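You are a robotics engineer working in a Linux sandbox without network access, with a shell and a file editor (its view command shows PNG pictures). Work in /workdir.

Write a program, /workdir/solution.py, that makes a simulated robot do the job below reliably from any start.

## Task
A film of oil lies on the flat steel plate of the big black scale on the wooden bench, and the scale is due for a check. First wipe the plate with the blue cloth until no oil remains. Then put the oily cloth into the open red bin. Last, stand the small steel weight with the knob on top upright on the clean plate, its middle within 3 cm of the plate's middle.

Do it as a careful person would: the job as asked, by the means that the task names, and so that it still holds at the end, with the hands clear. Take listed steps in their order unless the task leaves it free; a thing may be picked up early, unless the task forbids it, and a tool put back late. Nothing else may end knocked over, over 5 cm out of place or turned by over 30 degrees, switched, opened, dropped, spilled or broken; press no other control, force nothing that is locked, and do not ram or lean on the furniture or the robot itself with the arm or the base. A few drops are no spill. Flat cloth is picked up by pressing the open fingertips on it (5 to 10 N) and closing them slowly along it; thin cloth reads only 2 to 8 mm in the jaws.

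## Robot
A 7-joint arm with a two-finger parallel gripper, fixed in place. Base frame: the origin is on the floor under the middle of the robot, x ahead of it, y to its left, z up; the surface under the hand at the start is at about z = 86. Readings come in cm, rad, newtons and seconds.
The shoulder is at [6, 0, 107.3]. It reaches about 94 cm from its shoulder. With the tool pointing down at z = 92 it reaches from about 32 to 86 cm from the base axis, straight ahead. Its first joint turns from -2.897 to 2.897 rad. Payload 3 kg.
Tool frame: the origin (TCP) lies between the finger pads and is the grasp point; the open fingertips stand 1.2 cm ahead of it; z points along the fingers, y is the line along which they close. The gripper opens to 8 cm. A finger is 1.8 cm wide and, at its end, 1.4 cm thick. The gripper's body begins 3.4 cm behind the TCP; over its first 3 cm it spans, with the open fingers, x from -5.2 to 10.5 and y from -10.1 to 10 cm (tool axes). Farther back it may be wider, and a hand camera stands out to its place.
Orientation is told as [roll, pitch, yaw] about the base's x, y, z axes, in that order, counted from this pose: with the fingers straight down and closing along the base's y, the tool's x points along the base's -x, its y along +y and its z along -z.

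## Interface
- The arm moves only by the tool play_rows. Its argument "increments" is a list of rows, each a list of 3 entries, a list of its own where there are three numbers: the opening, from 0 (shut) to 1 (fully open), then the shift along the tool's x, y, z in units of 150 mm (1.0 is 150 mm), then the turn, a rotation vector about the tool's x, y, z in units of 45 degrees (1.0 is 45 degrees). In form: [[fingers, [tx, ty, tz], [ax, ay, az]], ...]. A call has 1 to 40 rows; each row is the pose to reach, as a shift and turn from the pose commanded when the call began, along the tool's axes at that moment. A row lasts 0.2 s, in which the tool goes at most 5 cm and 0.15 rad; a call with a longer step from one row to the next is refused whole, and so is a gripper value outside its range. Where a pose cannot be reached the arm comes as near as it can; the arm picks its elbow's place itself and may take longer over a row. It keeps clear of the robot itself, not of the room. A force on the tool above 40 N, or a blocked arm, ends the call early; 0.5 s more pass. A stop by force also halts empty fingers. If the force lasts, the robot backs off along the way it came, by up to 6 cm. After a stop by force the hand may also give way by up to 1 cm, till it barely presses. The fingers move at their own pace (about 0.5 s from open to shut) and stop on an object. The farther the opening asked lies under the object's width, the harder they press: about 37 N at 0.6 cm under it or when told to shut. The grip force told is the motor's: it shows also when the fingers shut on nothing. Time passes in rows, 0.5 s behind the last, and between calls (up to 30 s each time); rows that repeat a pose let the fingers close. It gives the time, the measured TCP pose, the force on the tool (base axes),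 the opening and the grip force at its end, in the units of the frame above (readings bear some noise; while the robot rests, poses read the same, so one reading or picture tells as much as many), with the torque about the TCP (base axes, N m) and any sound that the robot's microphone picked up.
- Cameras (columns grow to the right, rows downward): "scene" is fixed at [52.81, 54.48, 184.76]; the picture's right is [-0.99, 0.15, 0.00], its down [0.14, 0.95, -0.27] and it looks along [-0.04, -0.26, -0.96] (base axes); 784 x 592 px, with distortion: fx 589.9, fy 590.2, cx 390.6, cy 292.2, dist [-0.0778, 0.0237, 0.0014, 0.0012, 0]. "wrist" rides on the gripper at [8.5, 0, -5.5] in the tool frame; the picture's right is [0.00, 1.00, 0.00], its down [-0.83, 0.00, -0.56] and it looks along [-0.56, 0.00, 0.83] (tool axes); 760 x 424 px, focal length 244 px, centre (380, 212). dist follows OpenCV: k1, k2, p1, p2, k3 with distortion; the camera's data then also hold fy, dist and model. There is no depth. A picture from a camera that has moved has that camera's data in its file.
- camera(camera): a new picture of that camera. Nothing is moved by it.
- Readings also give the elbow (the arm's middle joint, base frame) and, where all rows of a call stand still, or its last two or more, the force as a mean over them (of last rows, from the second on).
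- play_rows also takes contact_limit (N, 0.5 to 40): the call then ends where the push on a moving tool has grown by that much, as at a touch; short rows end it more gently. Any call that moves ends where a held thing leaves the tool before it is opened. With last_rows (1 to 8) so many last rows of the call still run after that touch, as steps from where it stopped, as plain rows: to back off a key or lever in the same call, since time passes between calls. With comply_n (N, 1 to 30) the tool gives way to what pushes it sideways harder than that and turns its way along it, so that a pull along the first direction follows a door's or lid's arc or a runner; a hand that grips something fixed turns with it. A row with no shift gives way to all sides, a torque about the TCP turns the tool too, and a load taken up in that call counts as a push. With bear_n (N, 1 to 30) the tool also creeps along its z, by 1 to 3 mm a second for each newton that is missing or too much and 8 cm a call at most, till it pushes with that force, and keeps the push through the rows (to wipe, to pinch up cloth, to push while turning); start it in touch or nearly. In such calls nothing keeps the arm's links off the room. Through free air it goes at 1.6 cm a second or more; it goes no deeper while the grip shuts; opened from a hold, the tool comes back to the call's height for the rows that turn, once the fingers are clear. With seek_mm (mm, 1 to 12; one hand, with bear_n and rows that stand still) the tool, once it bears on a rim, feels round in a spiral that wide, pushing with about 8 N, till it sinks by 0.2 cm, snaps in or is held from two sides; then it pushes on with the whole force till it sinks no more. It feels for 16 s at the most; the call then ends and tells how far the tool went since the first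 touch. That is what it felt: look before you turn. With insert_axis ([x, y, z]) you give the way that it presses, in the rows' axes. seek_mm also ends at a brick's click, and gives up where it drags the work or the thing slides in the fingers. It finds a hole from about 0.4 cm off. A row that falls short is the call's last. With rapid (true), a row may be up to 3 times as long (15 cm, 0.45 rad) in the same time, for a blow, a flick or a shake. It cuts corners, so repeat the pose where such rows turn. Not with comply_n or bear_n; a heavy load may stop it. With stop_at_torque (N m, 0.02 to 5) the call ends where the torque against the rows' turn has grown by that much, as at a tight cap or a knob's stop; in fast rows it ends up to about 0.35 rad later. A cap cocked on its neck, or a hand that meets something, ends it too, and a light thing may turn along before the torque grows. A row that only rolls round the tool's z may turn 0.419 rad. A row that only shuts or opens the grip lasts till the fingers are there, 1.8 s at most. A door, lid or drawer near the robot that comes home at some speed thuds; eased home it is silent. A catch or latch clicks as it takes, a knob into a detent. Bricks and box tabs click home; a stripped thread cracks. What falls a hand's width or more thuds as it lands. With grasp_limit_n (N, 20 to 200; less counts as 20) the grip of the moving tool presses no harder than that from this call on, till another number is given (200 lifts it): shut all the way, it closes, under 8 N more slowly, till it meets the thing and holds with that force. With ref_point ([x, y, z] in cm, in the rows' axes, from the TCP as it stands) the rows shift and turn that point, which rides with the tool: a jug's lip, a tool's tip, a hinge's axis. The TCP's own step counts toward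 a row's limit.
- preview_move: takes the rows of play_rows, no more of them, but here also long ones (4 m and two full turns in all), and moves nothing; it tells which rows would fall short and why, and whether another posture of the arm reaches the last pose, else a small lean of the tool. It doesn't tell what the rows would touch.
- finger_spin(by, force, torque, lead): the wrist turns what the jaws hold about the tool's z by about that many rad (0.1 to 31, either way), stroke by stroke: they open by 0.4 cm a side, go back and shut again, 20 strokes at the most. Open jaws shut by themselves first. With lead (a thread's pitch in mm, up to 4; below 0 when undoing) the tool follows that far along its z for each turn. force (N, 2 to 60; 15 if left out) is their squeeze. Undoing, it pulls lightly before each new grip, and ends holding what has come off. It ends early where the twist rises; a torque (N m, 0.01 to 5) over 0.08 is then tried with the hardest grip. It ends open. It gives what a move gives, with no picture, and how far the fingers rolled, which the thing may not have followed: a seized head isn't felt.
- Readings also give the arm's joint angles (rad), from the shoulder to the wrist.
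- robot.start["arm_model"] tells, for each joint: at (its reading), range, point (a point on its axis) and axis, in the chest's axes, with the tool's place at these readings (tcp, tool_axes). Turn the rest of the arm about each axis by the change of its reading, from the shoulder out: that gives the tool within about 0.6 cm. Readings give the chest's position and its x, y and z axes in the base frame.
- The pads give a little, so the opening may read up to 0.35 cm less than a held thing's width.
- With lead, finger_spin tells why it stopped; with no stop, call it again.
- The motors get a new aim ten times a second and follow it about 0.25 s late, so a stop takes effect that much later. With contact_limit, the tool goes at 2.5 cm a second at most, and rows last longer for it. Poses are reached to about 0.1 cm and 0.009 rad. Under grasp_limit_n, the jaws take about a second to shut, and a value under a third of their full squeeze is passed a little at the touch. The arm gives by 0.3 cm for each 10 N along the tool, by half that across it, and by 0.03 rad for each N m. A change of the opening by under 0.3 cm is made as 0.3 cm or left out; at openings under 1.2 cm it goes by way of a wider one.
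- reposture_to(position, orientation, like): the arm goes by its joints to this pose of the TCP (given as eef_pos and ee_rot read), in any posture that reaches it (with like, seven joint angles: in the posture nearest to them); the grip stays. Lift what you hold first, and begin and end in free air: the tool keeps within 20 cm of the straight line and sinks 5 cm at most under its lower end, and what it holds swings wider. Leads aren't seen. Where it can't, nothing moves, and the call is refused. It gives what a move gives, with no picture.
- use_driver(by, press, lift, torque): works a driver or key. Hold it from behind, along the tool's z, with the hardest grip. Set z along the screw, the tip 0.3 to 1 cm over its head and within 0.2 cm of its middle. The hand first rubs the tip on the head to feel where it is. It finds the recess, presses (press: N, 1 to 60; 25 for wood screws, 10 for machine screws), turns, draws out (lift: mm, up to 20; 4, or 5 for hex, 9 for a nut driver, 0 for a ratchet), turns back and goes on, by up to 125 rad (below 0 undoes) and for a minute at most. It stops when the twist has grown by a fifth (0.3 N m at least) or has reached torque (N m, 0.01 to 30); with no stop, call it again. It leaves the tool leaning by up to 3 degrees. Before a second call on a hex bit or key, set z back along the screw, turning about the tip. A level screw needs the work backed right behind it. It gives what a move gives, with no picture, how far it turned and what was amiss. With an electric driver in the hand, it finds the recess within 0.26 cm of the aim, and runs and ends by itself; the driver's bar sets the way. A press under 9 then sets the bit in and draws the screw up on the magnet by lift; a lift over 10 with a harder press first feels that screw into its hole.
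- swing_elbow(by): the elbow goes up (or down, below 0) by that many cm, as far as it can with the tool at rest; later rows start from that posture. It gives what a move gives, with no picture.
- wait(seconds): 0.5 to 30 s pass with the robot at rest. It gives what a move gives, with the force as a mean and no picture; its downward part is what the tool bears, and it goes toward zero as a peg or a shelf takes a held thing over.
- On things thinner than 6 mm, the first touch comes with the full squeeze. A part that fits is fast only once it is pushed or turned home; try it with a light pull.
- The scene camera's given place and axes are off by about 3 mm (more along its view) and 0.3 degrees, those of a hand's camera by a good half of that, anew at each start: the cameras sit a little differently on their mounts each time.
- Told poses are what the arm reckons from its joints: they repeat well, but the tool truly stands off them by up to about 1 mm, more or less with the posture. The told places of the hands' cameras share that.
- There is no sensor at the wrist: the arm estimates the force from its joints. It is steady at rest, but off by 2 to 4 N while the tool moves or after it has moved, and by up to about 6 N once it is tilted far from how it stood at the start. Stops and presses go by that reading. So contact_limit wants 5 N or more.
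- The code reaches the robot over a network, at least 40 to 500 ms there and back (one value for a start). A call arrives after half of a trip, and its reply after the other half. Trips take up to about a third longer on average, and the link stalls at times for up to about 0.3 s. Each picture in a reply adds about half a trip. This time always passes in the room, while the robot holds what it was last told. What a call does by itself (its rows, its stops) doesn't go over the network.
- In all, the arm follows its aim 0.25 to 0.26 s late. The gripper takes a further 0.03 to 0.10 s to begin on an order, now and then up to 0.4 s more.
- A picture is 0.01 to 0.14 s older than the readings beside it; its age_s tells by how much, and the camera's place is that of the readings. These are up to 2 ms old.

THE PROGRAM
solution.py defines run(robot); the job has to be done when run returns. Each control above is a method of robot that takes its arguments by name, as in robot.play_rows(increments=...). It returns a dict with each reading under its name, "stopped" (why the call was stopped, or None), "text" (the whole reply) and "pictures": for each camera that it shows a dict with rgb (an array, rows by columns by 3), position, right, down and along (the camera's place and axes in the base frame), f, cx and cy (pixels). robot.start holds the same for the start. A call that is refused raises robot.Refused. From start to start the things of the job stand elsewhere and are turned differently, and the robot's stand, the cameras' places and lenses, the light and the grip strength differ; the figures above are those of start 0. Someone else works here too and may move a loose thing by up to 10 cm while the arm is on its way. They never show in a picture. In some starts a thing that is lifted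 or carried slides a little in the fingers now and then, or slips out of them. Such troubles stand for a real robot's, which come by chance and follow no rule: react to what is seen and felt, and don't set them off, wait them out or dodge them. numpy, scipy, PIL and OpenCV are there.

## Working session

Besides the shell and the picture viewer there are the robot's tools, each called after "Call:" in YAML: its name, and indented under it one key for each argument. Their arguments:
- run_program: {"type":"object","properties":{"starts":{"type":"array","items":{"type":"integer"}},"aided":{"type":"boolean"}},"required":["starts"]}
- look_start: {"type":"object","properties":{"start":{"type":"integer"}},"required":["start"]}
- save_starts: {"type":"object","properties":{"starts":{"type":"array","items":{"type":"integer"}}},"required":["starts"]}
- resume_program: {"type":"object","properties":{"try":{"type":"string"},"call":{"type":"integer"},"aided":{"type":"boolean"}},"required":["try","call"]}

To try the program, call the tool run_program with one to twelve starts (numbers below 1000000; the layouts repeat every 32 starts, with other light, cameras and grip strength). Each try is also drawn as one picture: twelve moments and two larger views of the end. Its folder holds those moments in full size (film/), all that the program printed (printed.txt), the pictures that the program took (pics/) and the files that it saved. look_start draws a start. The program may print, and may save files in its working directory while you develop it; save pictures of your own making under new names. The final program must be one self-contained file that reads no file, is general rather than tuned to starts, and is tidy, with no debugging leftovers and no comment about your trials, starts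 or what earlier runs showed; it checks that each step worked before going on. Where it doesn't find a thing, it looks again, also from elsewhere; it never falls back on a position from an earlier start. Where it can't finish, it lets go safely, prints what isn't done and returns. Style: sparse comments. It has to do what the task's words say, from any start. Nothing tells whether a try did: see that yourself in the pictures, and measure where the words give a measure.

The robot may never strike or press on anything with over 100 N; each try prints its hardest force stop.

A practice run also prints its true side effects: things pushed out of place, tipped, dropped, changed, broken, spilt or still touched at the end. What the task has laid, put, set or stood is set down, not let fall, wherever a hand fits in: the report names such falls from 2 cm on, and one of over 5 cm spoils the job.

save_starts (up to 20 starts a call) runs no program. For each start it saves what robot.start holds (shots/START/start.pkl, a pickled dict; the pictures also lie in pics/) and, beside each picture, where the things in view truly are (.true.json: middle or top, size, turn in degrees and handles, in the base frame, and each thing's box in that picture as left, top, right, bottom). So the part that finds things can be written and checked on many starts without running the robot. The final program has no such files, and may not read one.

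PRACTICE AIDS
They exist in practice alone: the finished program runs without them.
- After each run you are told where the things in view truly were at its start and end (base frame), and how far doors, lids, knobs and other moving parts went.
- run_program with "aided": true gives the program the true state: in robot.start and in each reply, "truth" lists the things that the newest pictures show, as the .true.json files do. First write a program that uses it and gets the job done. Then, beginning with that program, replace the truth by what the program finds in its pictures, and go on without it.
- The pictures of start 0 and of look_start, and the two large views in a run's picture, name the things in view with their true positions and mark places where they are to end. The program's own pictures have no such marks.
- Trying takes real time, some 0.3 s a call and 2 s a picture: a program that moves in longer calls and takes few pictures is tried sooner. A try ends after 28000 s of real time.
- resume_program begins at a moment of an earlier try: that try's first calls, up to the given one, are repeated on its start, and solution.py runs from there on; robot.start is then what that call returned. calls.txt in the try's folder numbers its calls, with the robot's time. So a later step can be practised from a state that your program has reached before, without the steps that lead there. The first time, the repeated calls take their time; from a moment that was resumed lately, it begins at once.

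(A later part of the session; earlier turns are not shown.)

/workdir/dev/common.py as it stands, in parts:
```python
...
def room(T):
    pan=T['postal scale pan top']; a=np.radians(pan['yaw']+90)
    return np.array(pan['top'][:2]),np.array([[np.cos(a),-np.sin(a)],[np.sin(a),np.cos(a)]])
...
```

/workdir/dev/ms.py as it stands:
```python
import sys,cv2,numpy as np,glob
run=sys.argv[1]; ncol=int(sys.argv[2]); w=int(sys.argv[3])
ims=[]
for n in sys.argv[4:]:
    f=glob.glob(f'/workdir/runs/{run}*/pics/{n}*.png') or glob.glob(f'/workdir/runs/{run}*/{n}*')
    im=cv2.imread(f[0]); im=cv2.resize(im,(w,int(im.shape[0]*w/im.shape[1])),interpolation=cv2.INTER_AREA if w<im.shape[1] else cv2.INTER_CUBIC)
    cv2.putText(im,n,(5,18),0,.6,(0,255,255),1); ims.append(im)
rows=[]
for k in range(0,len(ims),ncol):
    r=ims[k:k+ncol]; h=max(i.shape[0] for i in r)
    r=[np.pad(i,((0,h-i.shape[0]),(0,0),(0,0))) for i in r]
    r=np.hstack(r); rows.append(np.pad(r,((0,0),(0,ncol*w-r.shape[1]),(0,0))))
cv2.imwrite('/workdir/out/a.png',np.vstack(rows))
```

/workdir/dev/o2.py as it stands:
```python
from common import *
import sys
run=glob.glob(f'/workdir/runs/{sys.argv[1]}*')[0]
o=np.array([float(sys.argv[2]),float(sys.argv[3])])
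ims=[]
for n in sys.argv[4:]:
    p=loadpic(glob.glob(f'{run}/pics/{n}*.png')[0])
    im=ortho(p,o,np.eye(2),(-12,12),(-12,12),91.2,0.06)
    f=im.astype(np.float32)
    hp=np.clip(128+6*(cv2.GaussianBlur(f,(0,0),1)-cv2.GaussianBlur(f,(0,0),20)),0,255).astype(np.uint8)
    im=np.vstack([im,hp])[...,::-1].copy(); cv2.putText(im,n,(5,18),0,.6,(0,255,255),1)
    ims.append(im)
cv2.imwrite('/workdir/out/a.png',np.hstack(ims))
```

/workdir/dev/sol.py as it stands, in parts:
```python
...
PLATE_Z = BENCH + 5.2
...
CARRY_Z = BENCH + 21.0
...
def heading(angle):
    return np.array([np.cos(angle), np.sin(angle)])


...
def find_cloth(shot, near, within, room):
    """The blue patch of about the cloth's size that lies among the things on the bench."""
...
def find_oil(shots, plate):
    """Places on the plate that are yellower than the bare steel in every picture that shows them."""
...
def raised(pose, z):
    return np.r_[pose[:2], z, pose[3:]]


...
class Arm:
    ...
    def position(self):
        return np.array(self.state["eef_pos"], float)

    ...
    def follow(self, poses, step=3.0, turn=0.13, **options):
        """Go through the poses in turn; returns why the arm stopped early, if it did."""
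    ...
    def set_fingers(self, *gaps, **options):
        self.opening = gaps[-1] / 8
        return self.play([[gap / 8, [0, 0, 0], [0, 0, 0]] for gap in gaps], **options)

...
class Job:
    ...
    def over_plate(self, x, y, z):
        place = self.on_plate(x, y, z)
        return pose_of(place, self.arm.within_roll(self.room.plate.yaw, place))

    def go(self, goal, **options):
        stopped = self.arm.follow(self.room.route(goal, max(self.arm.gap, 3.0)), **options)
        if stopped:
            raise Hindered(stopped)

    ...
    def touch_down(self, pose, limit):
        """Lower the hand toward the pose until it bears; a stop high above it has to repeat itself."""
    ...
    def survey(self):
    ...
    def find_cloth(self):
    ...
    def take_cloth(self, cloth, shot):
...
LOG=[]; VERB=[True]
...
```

```bash
cd /workdir; grep -v '^#' runs/011_start219/trace.txt | cut -c1-230; ls -la --time-style=full-iso runs/011_start*/printed.txt; cat runs/011_start219/printed.txt
```

```text
1 2.8 [44.75, 20.74, 112.05, 0.0, 0.0, 0.0] F [0.6, -1.8, -0.5] gap 8.0 0.1 q [0.417, -0.363, 0.068, 2.325, 0.024, 1.178, 0.468] swing 
3 16.1 [41.83, 47.11, 105.19, 0.29, 0.19, 0.06] F [-0.7, -0.8, 1.7] gap 8.0 0.1 q [0.592, 0.079, 0.361, 2.072, -0.201, 0.845, 0.78]  
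5 19.2 [53.01, 51.11, 97.38, 0.56, -0.0, -0.0] F [-0.7, -2.1, 0.1] gap 8.0 0.1 q [0.55, 0.565, 0.342, 1.55, -0.206, 1.065, 0.38]  
7 20.9 [52.96, 51.06, 90.4, 0.56, 0.0, 0.0] F [0.2, -1.0, 1.8] gap 8.0 0.1 q [0.564, 0.649, 0.318, 1.604, -0.239, 0.923, 0.4]  
8 23.6 [52.95, 51.13, 87.43, 0.56, 0.0, 0.0] F [-0.9, -0.3, 1.7] gap 8.0 0.1 q [0.572, 0.696, 0.304, 1.606, -0.253, 0.874, 0.41] {'contact_limit': 6} stopped in row 10: the force on the tool changed by as much as was asked; the co
9 25.0 [52.95, 51.13, 87.41, 0.56, 0.0, 0.0] F [0.6, -0.4, 6.3] gap 8.0 0.0 q [0.572, 0.695, 0.304, 1.609, -0.255, 0.869, 0.41] {'bear_n': 7} 
10 28.8 [52.97, 51.14, 87.41, 0.56, -0.0, 0.0] F [1.3, -0.6, 6.7] gap 0.22 27.3 q [0.572, 0.7, 0.305, 1.602, -0.251, 0.88, 0.405] {'bear_n': 7} 
11 31.2 [52.93, 51.14, 106.64, 0.57, -0.01, -0.0] F [0.3, -1.2, -1.1] gap 0.22 28.2 q [0.557, 0.492, 0.351, 1.422, -0.169, 1.262, 0.354]  
12 34.6 [39.76, 14.7, 106.88, 0.01, 0.0, 0.0] F [0.8, 0.4, 0.7] gap 0.22 27.8 q [0.274, -0.565, 0.127, 2.625, 0.079, 1.073, 0.339]  
13 36.3 [39.79, 14.72, 95.66, -0.0, -0.0, 0.0] F [-0.4, -0.8, 1.5] gap 0.22 28.5 q [0.267, -0.365, 0.155, 2.782, 0.084, 0.724, 0.353]  
14 38.9 [39.8, 14.78, 93.02, -0.0, -0.0, -0.0] F [0.0, -1.2, 3.7] gap 0.22 28.0 q [0.262, -0.293, 0.164, 2.803, 0.079, 0.632, 0.358] {'contact_limit': 6} stopped in row 10: the force on the tool changed by as much as was asked; th
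15 47.5 [39.72, 22.54, 92.92, -0.0, 0.0, 0.0] F [1.7, -1.5, 7.4] gap 0.22 27.4 q [0.333, -0.183, 0.267, 2.691, 0.082, 0.628, 0.532] {'bear_n': 7} 
16 56.0 [42.34, 27.74, 92.89, 0.0, 0.0, 0.0] F [-0.1, -5.0, 9.0] gap 0.22 28.1 q [0.351, -0.038, 0.304, 2.529, 0.017, 0.646, 0.639] {'bear_n': 7} 
17 63.2 [52.72, 14.74, 92.92, 0.0, 0.0, 0.0] F [-2.4, -0.3, 6.7] gap 0.22 28.3 q [0.171, 0.049, 0.134, 2.419, -0.012, 0.674, 0.312] {'bear_n': 7} 
18 65.6 [52.79, 27.76, 92.89, 0.0, 0.0, -0.0] F [-0.3, -3.4, 7.1] gap 0.22 28.3 q [0.311, 0.19, 0.227, 2.229, -0.066, 0.728, 0.581] {'bear_n': 7} 
19 67.5 [52.77, 27.72, 106.77, 0.0, 0.0, 0.0] F [-0.8, -0.9, 1.3] gap 0.22 27.8 q [0.298, -0.007, 0.236, 2.087, 0.002, 1.063, 0.531]  
20 69.6 [44.31, 40.27, 110.01, -0.0, -0.0, 0.0] F [-0.5, -1.1, -0.1] gap 0.22 28.2 q [0.435, 0.005, 0.377, 1.986, 0.0, 1.15, 0.817]  
22 73.2 [44.25, 2.27, 110.04, 0.0, 0.0, 0.0] F [0.2, -0.6, 0.7] gap 0.22 28.2 q [0.15, -0.534, -0.082, 2.519, -0.045, 1.155, 0.098]  
24 75.4 [44.8, 19.78, 106.96, 0.0, -0.0, 0.0] F [0.1, -1.7, 0.9] gap 0.22 28.4 q [0.293, -0.34, 0.168, 2.433, 0.066, 1.045, 0.415]  
25 77.0 [44.71, 19.69, 95.75, -0.0, 0.0, 0.0] F [-0.9, -0.5, 1.3] gap 0.22 28.1 q [0.283, -0.166, 0.19, 2.581, 0.049, 0.721, 0.438]  
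26 79.7 [44.81, 19.72, 93.18, -0.0, 0.0, 0.0] F [0.7, -1.0, 2.7] gap 0.22 28.0 q [0.279, -0.103, 0.195, 2.597, 0.035, 0.646, 0.449] {'contact_limit': 6} stopped in row 10: the force on the tool changed by as much as was asked; the
27 88.3 [54.64, 29.81, 92.92, 0.01, 0.0, -0.0] F [-2.2, -1.5, 6.0] gap 0.22 27.7 q [0.33, 0.26, 0.225, 2.129, -0.091, 0.764, 0.607] {'bear_n': 7} 
28 96.8 [54.7, 29.78, 92.91, -0.0, -0.0, 0.0] F [-1.7, -0.9, 6.5] gap 0.22 28.2 q [0.337, 0.26, 0.216, 2.129, -0.079, 0.761, 0.606] {'bear_n': 7} 
29 100.2 [54.88, 29.68, 92.92, 0.0, 0.0, 0.0] F [0.6, -3.5, 8.0] gap 0.22 28.4 q [0.335, 0.262, 0.215, 2.128, -0.08, 0.757, 0.6] {'bear_n': 7} 
30 102.2 [54.75, 29.71, 106.69, 0.0, 0.0, 0.0] F [0.7, -1.5, 0.5] gap 0.22 28.3 q [0.323, 0.075, 0.229, 1.99, -0.017, 1.079, 0.559]  
31 104.2 [44.28, 40.31, 109.97, -0.0, 0.0, -0.0] F [0.2, -0.9, 0.4] gap 0.22 27.6 q [0.456, 0.003, 0.358, 1.99, -0.005, 1.148, 0.817]  
33 106.0 [39.04, 43.87, 111.0, 0.44, -0.01, -0.0] F [1.6, -2.1, 0.9] gap 0.22 27.8 q [0.51, -0.023, 0.41, 1.99, 0.014, 1.176, 0.476]  
35 111.5 [29.52, 56.8, 106.96, 1.63, -0.2, 0.43] F [0.8, -1.1, 0.8] gap 0.22 27.3 q [0.668, 0.084, 0.456, 2.077, 0.49, 0.737, -0.84]  
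36 113.7 [29.5, 56.77, 97.46, 1.64, -0.21, 0.42] F [1.0, 0.1, 1.8] gap 0.22 27.7 q [0.677, 0.237, 0.471, 2.149, 0.52, 0.539, -0.932]  
37 116.9 [29.57, 56.86, 91.56, 1.64, -0.2, 0.43] F [0.4, -0.6, 2.9] gap 0.22 28.2 q [0.681, 0.361, 0.482, 2.164, 0.532, 0.4, -0.993] {'contact_limit': 10} 
38 127.9 [29.58, 56.85, 91.56, 1.64, -0.2, 0.44] F [1.8, 0.3, 2.6] gap 2.84 0.0 q [0.672, 0.363, 0.49, 2.166, 0.548, 0.396, -1.007]  
39 131.7 [38.99, 43.9, 107.06, 1.63, -0.2, 0.43] F [0.9, -0.3, 1.3] gap 2.84 0.1 q [0.468, -0.068, 0.347, 2.21, 0.599, 0.908, -1.171]  
40 135.2 [38.75, 44.31, 110.99, 0.44, 0.01, -0.0] F [0.4, -0.7, 0.4] gap 8.0 0.1 q [0.463, -0.019, 0.469, 1.99, 0.003, 1.169, 0.492]  
43 138.5 [65.7, 52.01, 101.48, 0.72, 0.15, 0.13] F [0.2, -2.3, 0.9] gap 8.0 0.0 q [0.49, 0.775, 0.354, 1.154, -0.283, 1.058, 0.124]  
45 142.7 [65.15, 53.51, 95.49, 0.18, 0.27, 0.05] F [0.7, -0.5, 0.7] gap 5.6 0.1 q [0.646, 0.81, 0.169, 1.229, -0.349, 0.901, 0.763]  
47 144.3 [66.04, 53.79, 92.37, 0.18, 0.27, 0.05] F [-1.2, -0.3, 1.6] gap 5.6 0.0 q [0.649, 0.883, 0.161, 1.18, -0.353, 0.876, 0.759]  
48 146.6 [67.15, 53.96, 88.64, 0.17, 0.28, 0.05] F [0.8, -0.9, 2.1] gap 5.6 0.1 q [0.654, 0.974, 0.145, 1.117, -0.358, 0.84, 0.766] {'contact_limit': 8} 
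49 148.2 [67.16, 53.95, 88.64, 0.17, 0.28, 0.05] F [1.2, -1.5, 2.0] gap 2.72 28.1 q [0.654, 0.972, 0.145, 1.119, -0.358, 0.838, 0.766]  
50 150.2 [66.35, 53.78, 96.32, 0.17, 0.28, 0.05] F [0.2, -0.7, -1.1] gap 2.72 27.9 q [0.653, 0.843, 0.159, 1.15, -0.335, 0.937, 0.747]  
51 154.3 [46.24, 21.23, 96.38, -0.78, 0.19, -0.2] F [0.5, 0.2, -1.3] gap 2.72 28.3 q [0.572, -0.131, -0.026, 2.545, -0.428, 0.71, 1.653]  
52 156.7 [46.31, 21.2, 93.81, -0.78, 0.2, -0.2] F [0.2, -1.8, 0.4] gap 2.72 27.7 q [0.56, -0.073, -0.024, 2.559, -0.468, 0.639, 1.695] {'contact_limit': 5} stopped in row 9: the force on the tool changed by as much as was asked; t
53 158.3 [46.27, 21.28, 93.81, -0.78, 0.2, -0.2] F [-0.5, -0.8, 1.8] gap 5.62 0.1 q [0.56, -0.073, -0.023, 2.559, -0.468, 0.641, 1.698]  
54 160.2 [44.66, 22.84, 101.47, -0.78, 0.2, -0.2] F [0.1, -1.5, 0.3] gap 5.62 0.1 q [0.597, -0.237, 0.016, 2.508, -0.363, 0.855, 1.634]  
55 163.6 [48.3, 22.34, 107.74, 0.49, 0.01, -0.0] F [-0.1, -0.6, 0.7] gap 8.0 0.0 q [0.721, -0.218, -0.222, 2.293, -0.061, 1.058, 0.047]  
-rw-r--r-- 1 agent agent 123 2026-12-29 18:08:47.329405883 +0000 runs/011_start201/printed.txt
-rw-r--r-- 1 agent agent 123 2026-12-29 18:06:20.009398840 +0000 runs/011_start218/printed.txt
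-rw-r--r-- 1 agent agent 123 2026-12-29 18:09:19.689407430 +0000 runs/011_start219/printed.txt
in/out (np.float64(44.0), np.float64(0.0))
The plate is wiped, the cloth is in the bin and the weight stands on the plate.
```

```bash
cd /workdir; python dev/ms.py 011_start219 2 760 002_wrist 032_wrist 034_wrist 047_wrist 049_wrist 060_wrist; cp out/a.png out/b.png; python dev/ms.py 011_start201 2 760 002_wrist 032_wrist 034_wrist 047_wrist 049_wrist 059_wrist
```

```text
(no output)
```

View /workdir/out/b.png

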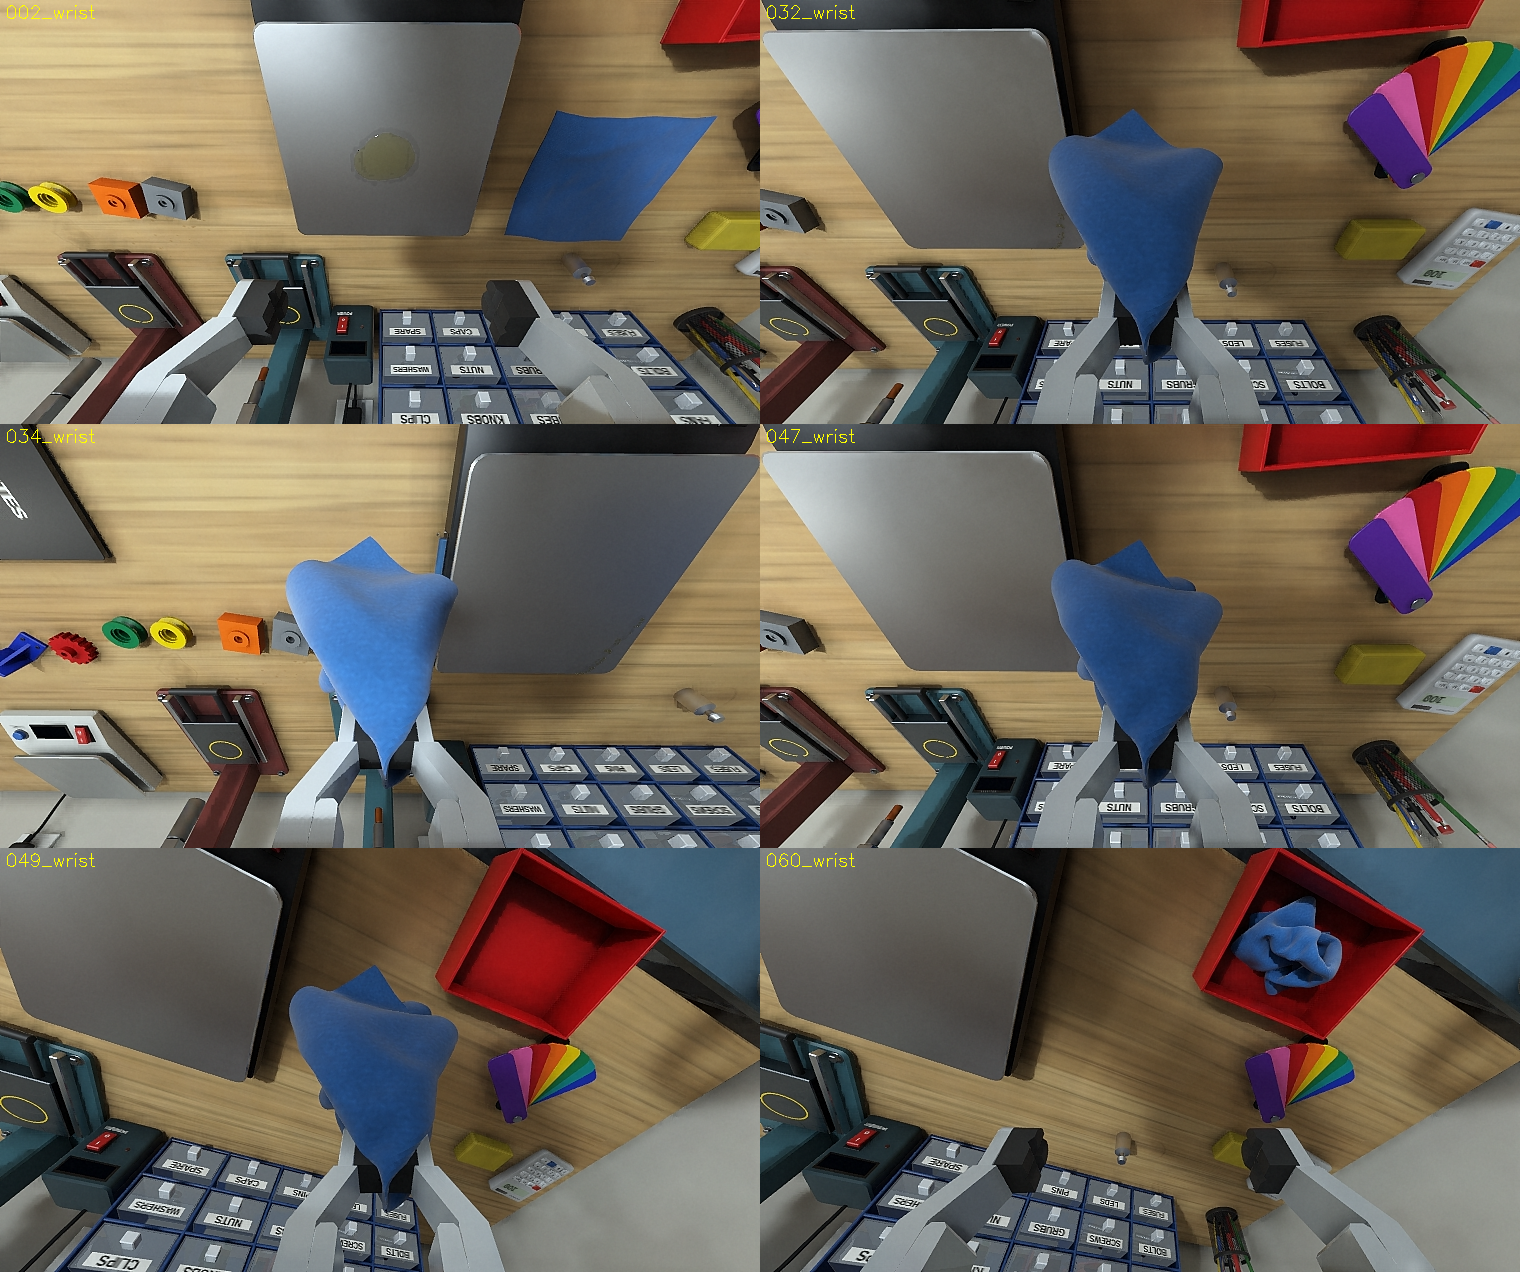

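View /workdir/out/a.png

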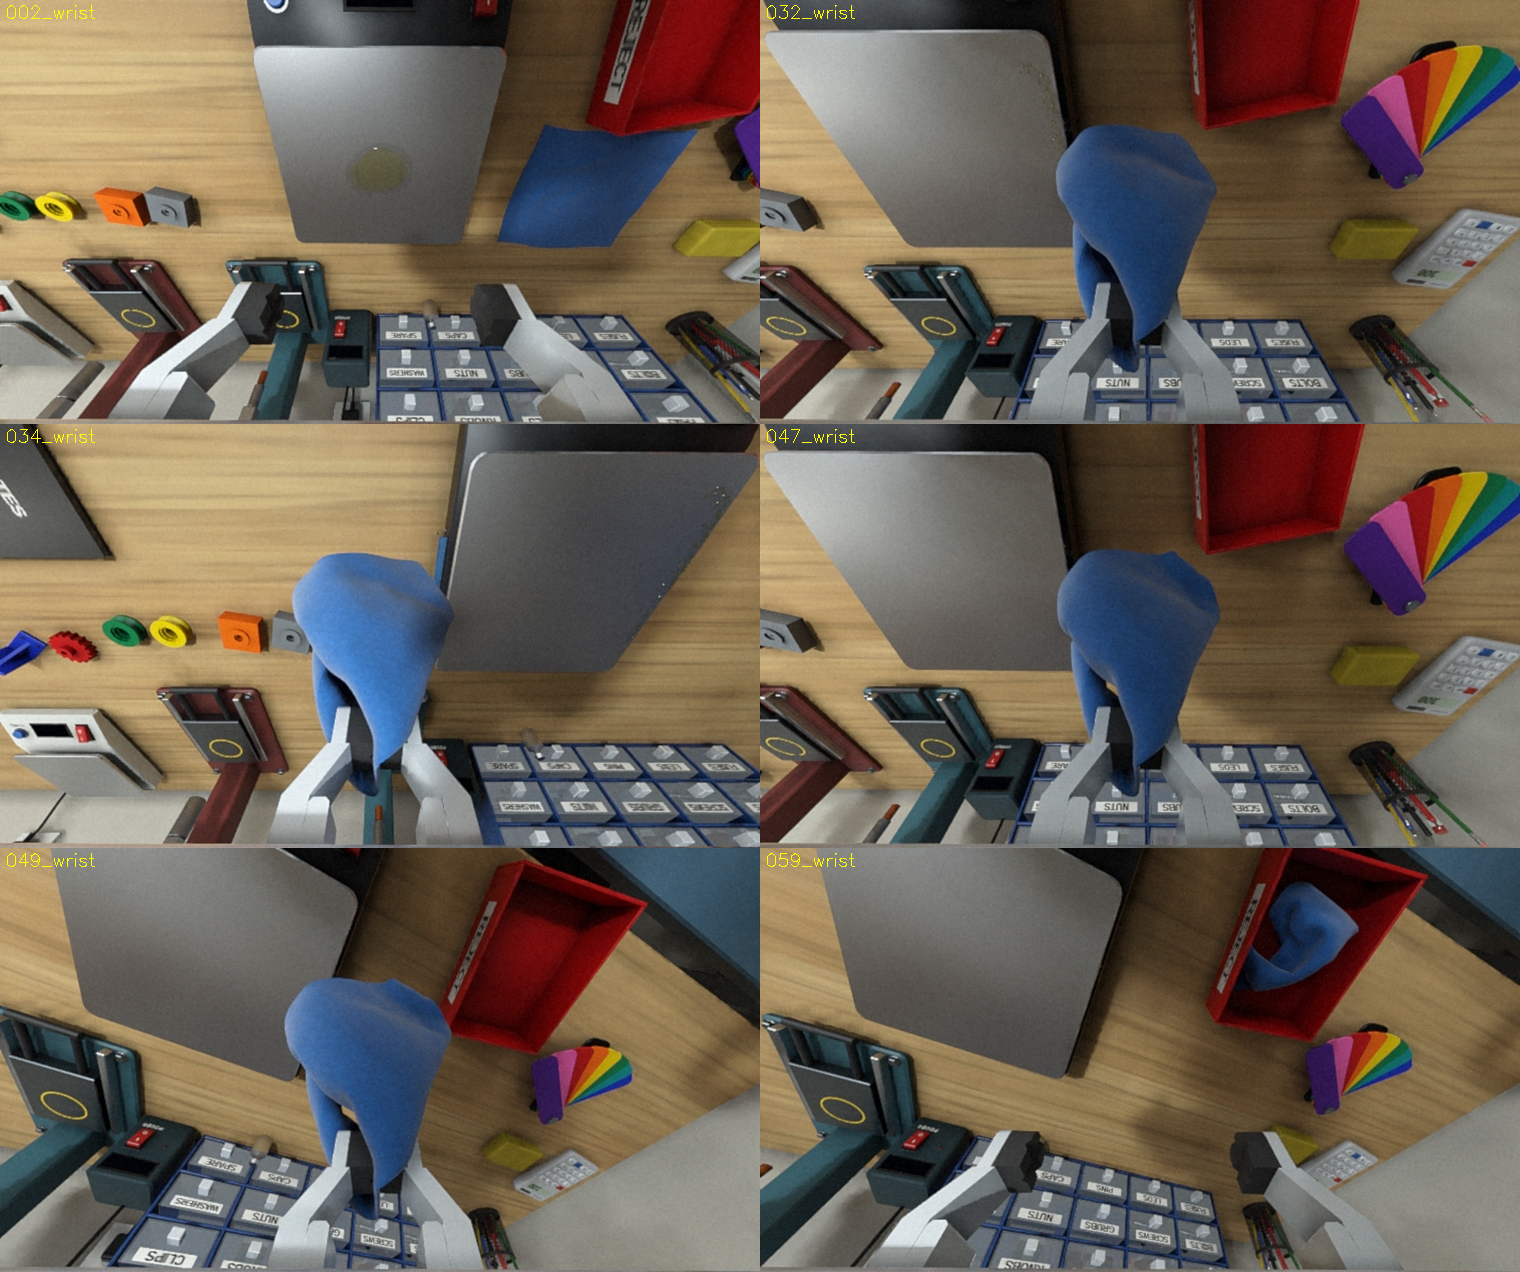

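```bash
cd /workdir/dev; python o2.py 011_start201 41.5 16.0 002_wrist 032_wrist 034_wrist 047_wrist 049_wrist; cp ../out/a.png ../out/b.png; python o2.py 011_start219 46.4 21.1 002_wrist 032_wrist 034_wrist 047_wrist 081_wrist;  cp ../out/a.png ../out/c.png; python o2.py 011_start218 40.45 -18.2 002_wrist 033_wrist 037_wrist 048_wrist 079_wrist
```

```text
(no output)
```

View /workdir/out/b.png

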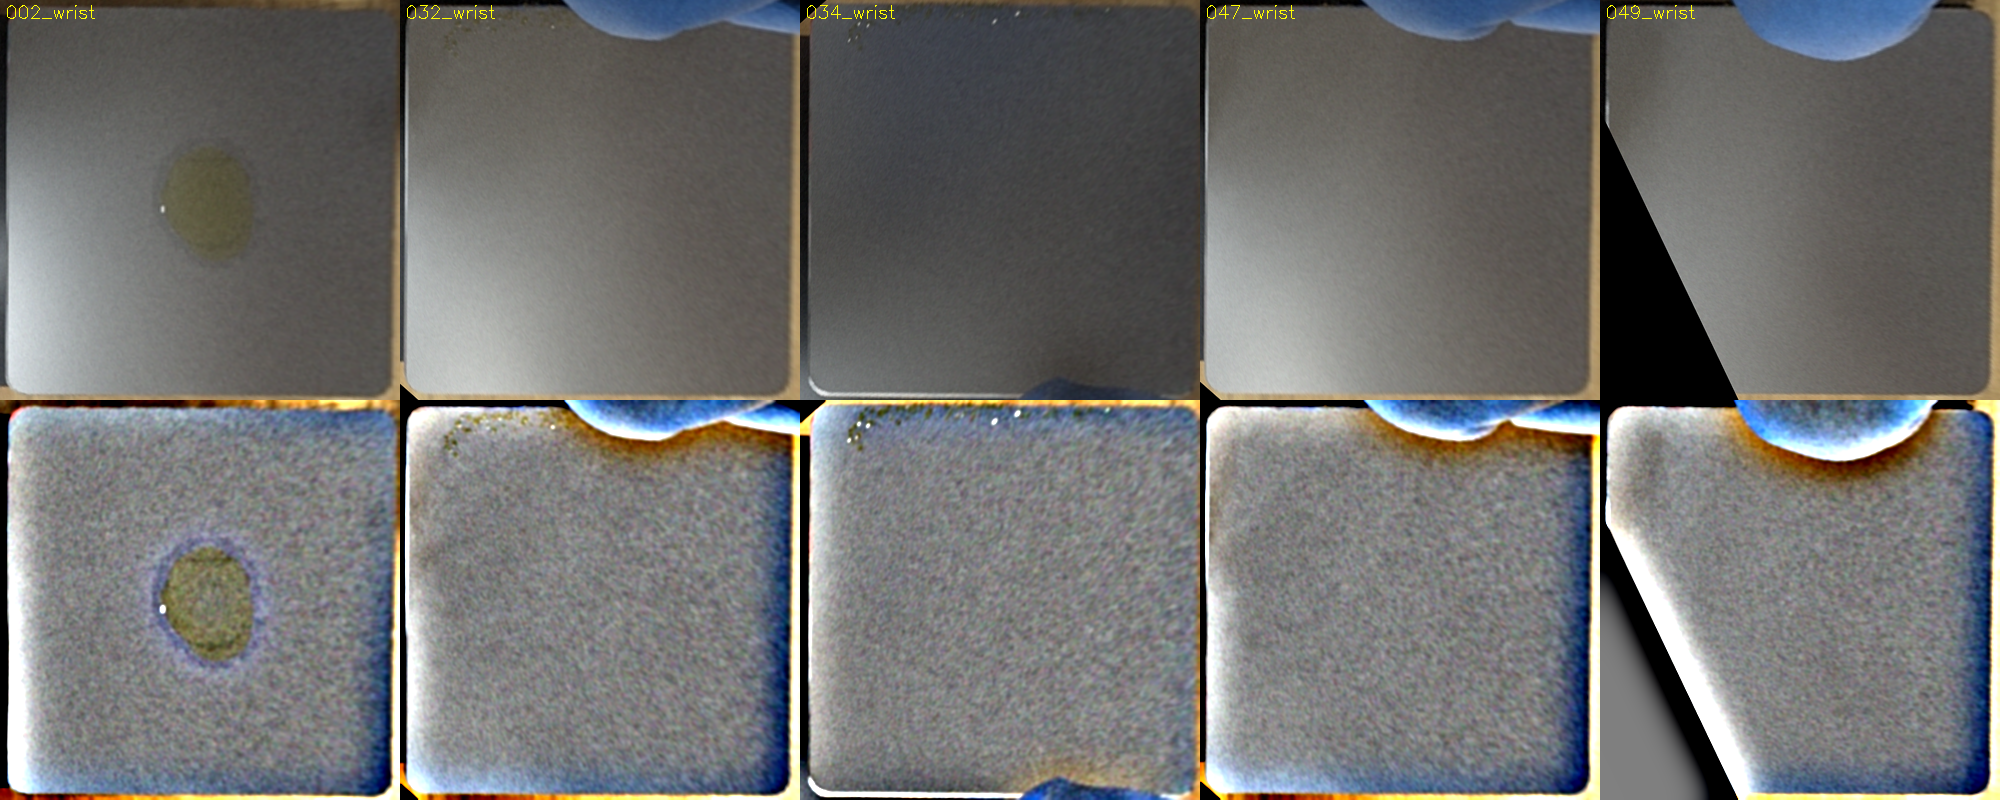

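View /workdir/out/c.png

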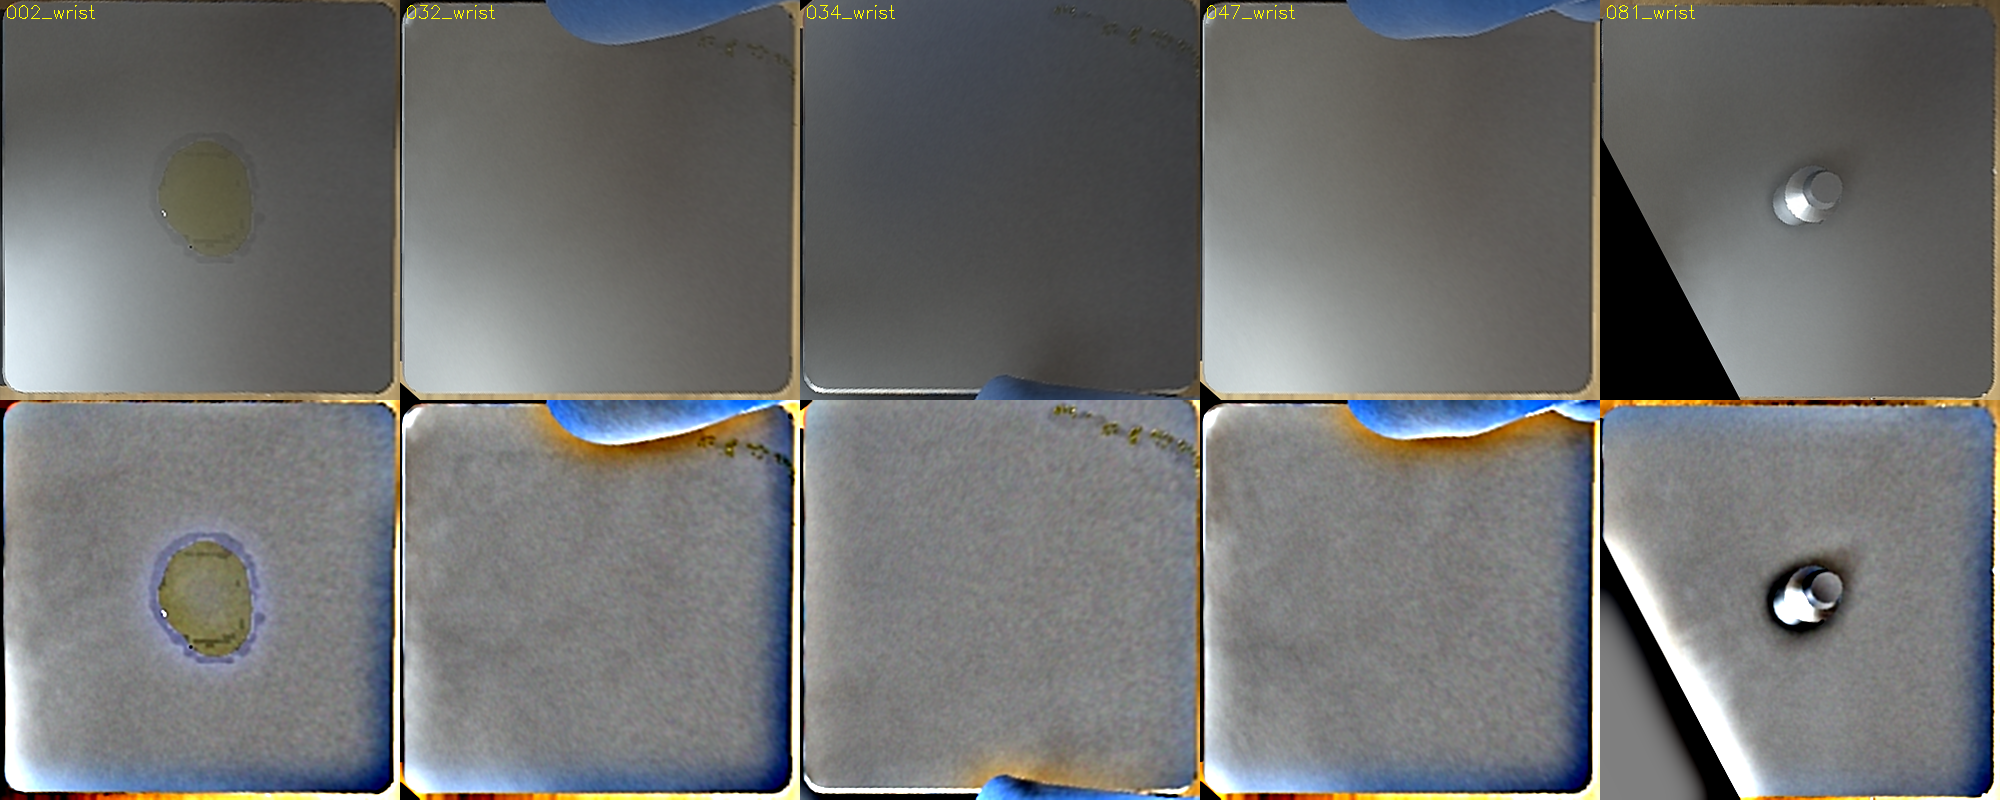

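```bash
cd /workdir; cat > dev/exp1.py <<'EOF'

def run(robot):
    job=Job(robot); arm,room=job.arm,job.room
    try:
        job.survey()
        job.take_cloth(*job.find_cloth())
        def down(xy):
            job.go(job.over_plate(*xy,CARRY_Z)); job.go(job.over_plate(*xy,PLATE_Z+4.5))
            job.touch_down(job.over_plate(*xy,PLATE_Z+1.8),6)
        def look():
            job.go(raised(arm.pose,CARRY_Z))
            job.go(job.over_plate(-2,19,CARRY_Z+3)); s=arm.look(); find_oil([s],room.plate)
        def circles(r0,r1,n):
            a=np.linspace(0,2*np.pi*n,int(12*n)+1); r=np.linspace(r0,r1,len(a))
            arm.follow([job.over_plate(*(ri*heading(ai)),arm.position[2]) for ai,ri in zip(a,r)],step=1.8,bear_n=7)
        down((0,0)); arm.set_fingers(*[0]*10,bear_n=7); arm.look('scene'); look()
        down((0,0)); circles(0.5,2,3); arm.look('scene'); look()
        down((0,0)); circles(2,4,2); look()
        print(room.plate)
    finally:
        pickle.dump(LOG,open('log.pkl','wb'))
EOF
cat dev/sol.py dev/exp1.py > solution.py
```

```text
(no output)
```

Call:
run_program:
  starts: [219,201,218]

```text
start 219: the program ran to its end; ended at 85 s after 36 calls; force stops 0; side effects: bench cloth is still touched; picture: runs/012_start219/film.png
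truly, at the start (base frame, cm): microfiber cloth middle [53.2, 50.8, 86.1], its own corners [[43.4, 61.1, 86.2], [42.9, 41.6, 86.1], [62.1, 40.9, 86.1], [63.1, 60.5, 86.1]], 100% lying open; reject bin middle [29.7, 57.1, 88.7], turned -86.0 degrees; check weight middle [67.4, 53.9, 88.7], turned 111.0 degrees; postal scale pan top top [46.6, 21.0, 91.2], turned -90.0 degrees; postal scale tare button middle [31.3, 11.8, 89.1], slid to -0.0 (shut 0.0, open 0.2); postal scale pan middle [46.6, 21.0, 90.9], slid to 0.0 (shut -0.1, open 0.9); postal scale middle [43.1, 20.5, 87.7], turned -90.0 degrees; sensor housing middle [55.0, -10.0, 87.2], turned -107.0 degrees; sensor housing middle [55.0, -17.0, 87.2], turned -101.0 degrees; postal scale power switch middle [31.1, 30.4, 89.2], turned to -9.0 degrees (shut -9.0, open 9.0); insert press ram middle [80.0, 2.0, 113.6], slid to -0.0 (shut -0.2, open 7.2); idler wheel middle [55.0, -27.0, 86.8], turned -90.0 degrees
truly, at the end (base frame, cm): microfiber cloth middle [44.2, 40.6, 105.3], its own corners [[42.1, 43.8, 100.2], [39.1, 40.1, 100.4], [44.5, 40.4, 99.5], [44.7, 43.6, 100.4]], 19% lying open; reject bin middle [29.7, 57.1, 88.7], turned -86.0 degrees; check weight middle [67.4, 53.9, 88.7], turned 111.0 degrees; postal scale pan top top [46.6, 21.0, 91.2], turned -90.0 degrees; postal scale pan middle [46.6, 21.0, 90.9], slid to -0.0 (shut -0.1, open 0.9); postal scale middle [43.1, 20.5, 87.7], turned -90.0 degrees; color fan deck purple leaf middle [45.2, 67.3, 89.1], turned to 42.0 degrees (shut -80.0, open 80.0); color fan deck pink leaf middle [44.3, 68.2, 88.8], turned to 30.0 degrees (shut -80.0, open 80.0); color fan deck red leaf middle [43.6, 69.2, 88.4], turned to 18.0 degrees (shut -80.0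, open 80.0); color fan deck orange leaf middle [43.2, 70.4, 88.1], turned to 6.0 degrees (shut -80.0, open 80.0); postal scale tare button middle [31.3, 11.8, 89.1], slid to -0.0 (shut 0.0, open 0.2); magnifier lamp head middle [14.0, 60.4, 120.7], turned to 0.1 degrees (shut -45.0, open 45.0); color fan deck yellow leaf middle [42.9, 71.6, 87.7], turned to -6.0 degrees (shut -80.0, open 80.0); color fan deck middle [43.0, 71.0, 87.8], turned -80.0 degrees; color fan deck green leaf middle [43.0, 72.9, 87.3], turned to -18.0 degrees (shut -80.0, open 80.0); color fan deck teal leaf middle [43.3, 74.1, 87.0], turned to -30.0 degrees (shut -80.0, open 80.0)
truly, parts that move: postal scale tare button slides from 0 (shut) to 2 (open) mm: -0 at the start, -0 to -0 on the way, -0 at the end; postal scale pan slides from -1 (shut) to 9 (open) mm: 0 at the start, 0 to 0.5 on the way, -0 at the end; postal scale power switch turns from -9 (shut) to 9 (open) degrees: -9 at the start, -9 to -9 on the way, -9 at the end; insert press ram slides from -2 (shut) to 72 (open) mm: -0 at the start, -0 to -0 on the way, -0 at the end; insert press power switch turns from -9 (shut) to 9 (open) degrees: -9 at the start, -9 to -9 on the way, -9 at the end; insert press sliding jig slides from 0 (shut) to 100 (open) mm: 0 at the start, 0 to 0 on the way, 0 at the end; color fan deck purple leaf turns from -80 (shut) to 80 (open) degrees: 42 at the start, 42 to 42 on the way, 42 at the end; color fan deck pink leaf turns from -80 (shut) to 80 (open) degrees: 30 at the start, 30 to 30 on the way, 30 at the end
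Rect(xy=array([46.24, 21.25]), yaw=np.float64(0.0))

start 201: the program ran to its end; ended at 79 s after 36 calls; force stops 0; side effects: bench cloth is still touched; picture: runs/012_start201/film.png
truly, at the start (base frame, cm): microfiber cloth middle [48.2, 45.8, 86.1], its own corners [[38.4, 56.1, 86.2], [37.9, 36.6, 86.1], [57.1, 35.9, 86.1], [58.1, 55.5, 86.1]], 100% lying open; reject bin middle [28.7, 45.8, 88.7], turned 12.0 degrees; check weight middle [74.1, 26.3, 88.7], turned 3.0 degrees; postal scale pan top top [41.6, 16.0, 91.2], turned -90.0 degrees; postal scale pan middle [41.6, 16.0, 90.9], slid to 0.0 (shut -0.1, open 0.9); postal scale middle [38.1, 15.5, 87.7], turned -90.0 degrees; postal scale tare button middle [26.3, 6.8, 89.1], slid to -0.0 (shut 0.0, open 0.2); insert press ram middle [75.0, -3.0, 113.6], slid to -0.0 (shut -0.2, open 7.2); insert press lever middle [75.9, -8.8, 124.7], turned to -0.0 degrees (shut 0.0, open 75.0); postal scale power switch middle [26.1, 25.4, 89.2], turned to -9.0 degrees (shut -9.0, open 9.0); sensor housing middle [50.0, -15.0, 87.2], turned -107.0 degrees
truly, at the end (base frame, cm): microfiber cloth middle [39.5, 35.1, 105.6], its own corners [[37.4, 35.2, 99.4], [35.4, 38.3, 100.0], [40.0, 36.7, 101.2], [43.3, 32.8, 101.9]], 19% lying open; reject bin middle [28.7, 45.8, 88.7], turned 12.0 degrees; check weight middle [74.1, 26.3, 88.7], turned 3.0 degrees; postal scale pan top top [41.6, 16.0, 91.2], turned -90.0 degrees; postal scale pan middle [41.6, 16.0, 90.9], slid to 0.0 (shut -0.1, open 0.9); postal scale middle [38.1, 15.5, 87.7], turned -90.0 degrees; color fan deck purple leaf middle [40.2, 62.3, 89.1], turned to 42.0 degrees (shut -80.0, open 80.0); color fan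 deck pink leaf middle [39.3, 63.2, 88.8], turned to 30.0 degrees (shut -80.0, open 80.0); color fan deck red leaf middle [38.6, 64.2, 88.4], turned to 18.0 degrees (shut -80.0, open 80.0); color fan deck orange leaf middle [38.2, 65.4, 88.1], turned to 6.0 degrees (shut -80.0, open 80.0); postal scale tare button middle [26.3, 6.8, 89.1], slid to -0.0 (shut 0.0, open 0.2); magnifier lamp head middle [9.0, 55.4, 120.7], turned to 0.1 degrees (shut -45.0, open 45.0); color fan deck yellow leaf middle [37.9, 66.6, 87.7], turned to -6.0 degrees (shut -80.0, open 80.0); color fan deck middle [38.0, 66.0, 87.8], turned -80.0 degrees; color fan deck green leaf middle [38.0, 67.9, 87.3], turned to -18.0 degrees (shut -80.0, open 80.0); color fan deck teal leaf middle [38.3, 69.1, 87.0], turned to -30.0 degrees (shut -80.0, open 80.0)
truly, parts that move: postal scale pan slides from -1 (shut) to 9 (open) mm: 0 at the start, 0 to 0.6 on the way, 0 at the end; postal scale tare button slides from 0 (shut) to 2 (open) mm: -0 at the start, -0 to -0 on the way, -0 at the end; insert press ram slides from -2 (shut) to 72 (open) mm: -0 at the start, -0 to -0 on the way, -0 at the end; insert press lever turns from 0 (shut) to 75 (open) degrees: -0 at the start, -0 to -0 on the way, -0 at the end; postal scale power switch turns from -9 (shut) to 9 (open) degrees: -9 at the start, -9 to -9 on the way, -9 at the end; insert press power switch turns from -9 (shut) to 9 (open) degrees: -9 at the start, -9 to -9 on the way, -9 at the end; color fan deck purple leaf turns from -80 (shut) to 80 (open) degrees: 42 at the start, 42 to 42 on the way, 42 at the end; color fan deck pink leaf turns from -80 (shut) to 80 (open) degrees: 30 at the start, 30 to 30 on the way, 30 at the end
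Rect(xy=array([41.5, 16. ]), yaw=np.float64(0.0))

start 218: the program ran to its end; ended at 94 s after 36 calls; force stops 0; side effects: bench cloth is still touched; picture: runs/012_start218/film.png
truly, at the start (base frame, cm): microfiber cloth middle [66.5, -1.7, 86.1], its own corners [[66.8, 12.5, 86.2], [52.7, -0.9, 86.1], [65.8, -15.0, 86.1], [80.3, -1.8, 86.1]], 100% lying open; reject bin middle [49.9, 11.3, 88.7], turned -131.0 degrees; check weight middle [54.9, -8.0, 88.7], turned 106.0 degrees; postal scale pan top top [40.7, -18.1, 91.2], turned -135.0 degrees; postal scale pan middle [40.7, -18.1, 90.9], slid to 0.0 (shut -0.1, open 0.9); postal scale power switch middle [36.4, -0.5, 89.2], turned to -9.0 degrees (shut -9.0, open 9.0); postal scale middle [37.9, -15.9, 87.7], turned -135.0 degrees; color fan deck purple leaf middle [72.5, 15.6, 89.1], turned to 42.0 degrees (shut -80.0, open 80.0); disc magnet middle [82.0, -33.9, 107.6], turned -135.0 degrees; disc magnet middle [80.3, -35.7, 107.6], turned -135.0 degrees; color fan deck pink leaf middle [72.5, 16.9, 88.8], turned to 30.0 degrees (shut -80.0, open 80.0); disc magnet middle [78.5, -37.5, 107.6], turned -135.0 degrees; threaded insert middle [87.7, -28.3, 107.8], turned -135.0 degrees; magnifier lamp head middle [45.5, 32.8, 120.7], turned to 0.1 degrees (shut -45.0, open 45.0); color fan deck red leaf middle [72.7, 18.1, 88.4], turned to 18.0 degrees (shut -80.0, open 80.0); star knob middle [79.9, -35.3, 101.8], turned -51.0 degrees
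truly, at the end (base frame, cm): microfiber cloth middle [51.9, -3.5, 105.7], its own corners [[49.3, 1.5, 101.3], [46.6, -6.2, 101.7], [54.0, -7.4, 101.3], [56.0, -4.4, 100.7]], 22% lying open; reject bin middle [49.9, 11.3, 88.7], turned -131.0 degrees; check weight middle [54.9, -8.0, 88.7], turned 106.0 degrees; postal scale pan top top [40.7, -18.1, 91.2], turned -135.0 degrees; postal scale power switch middle [36.4, -0.5, 89.2], turned to -9.0 degrees (shut -9.0, open 9.0); postal scale pan middle [40.7, -18.1, 90.9], slid to 0.0 (shut -0.1, open 0.9); postal scale middle [37.9, -15.9, 87.7], turned -135.0 degrees; color fan deck purple leaf middle [72.5, 15.6, 89.1], turned to 42.0 degrees (shut -80.0, open 80.0); color fan deck pink leaf middle [72.5, 16.9, 88.8], turned to 30.0 degrees (shut -80.0, open 80.0); color fan deck red leaf middle [72.7, 18.1, 88.4], turned to 18.0 degrees (shut -80.0, open 80.0); postal scale tare button middle [23.4, -13.8, 89.1], slid to -0.0 (shut 0.0, open 0.2); color fan deck orange leaf middle [73.2, 19.3, 88.1], turned to 6.0 degrees (shut -80.0, open 80.0); magnifier lamp head middle [45.5, 32.8, 120.7], turned to 0.1 degrees (shut -45.0, open 45.0); color fan deck yellow leaf middle [73.9, 20.3, 87.7], turned to -6.0 degrees (shut -80.0, open 80.0); color fan deck middle [73.5, 19.8, 87.8], turned -125.0 degrees; color fan deck green leaf middle [74.8, 21.2, 87.3], turned to -18.0 degrees (shut -80.0, open 80.0)
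truly, parts that move: postal scale pan slides from -1 (shut) to 9 (open) mm: 0 at the start, 0 to 0.6 on the way, 0 at the end; postal scale power switch turns from -9 (shut) to 9 (open) degrees: -9 at the start, -9 to -9 on the way, -9 at the end; color fan deck purple leaf turns from -80 (shut) to 80 (open) degrees: 42 at the start, 42 to 42 on the way, 42 at the end; color fan deck pink leaf turns from -80 (shut) to 80 (open) degrees: 30 at the start, 30 to 30 on the way, 30 at the end; magnifier lamp head turns from -45 (shut) to 45 (open) degrees: 0.1 at the start, 0.1 to 0.1 on the way, 0.1 at the end; color fan deck red leaf turns from -80 (shut) to 80 (open) degrees: 18 at the start, 18 to 18 on the way, 18 at the end; postal scale tare button slides from 0 (shut) to 2 (open) mm: -0 at the start, -0 to -0 on the way, -0 at the end; insert press ram slides from -2 (shut) to 72 (open) mm: -0 at the start, -0 to -0 on the way, -0 at the end
Rect(xy=array([ 40.45145558, -18.19799962]), yaw=np.float64(-0.7853981633974492))
```

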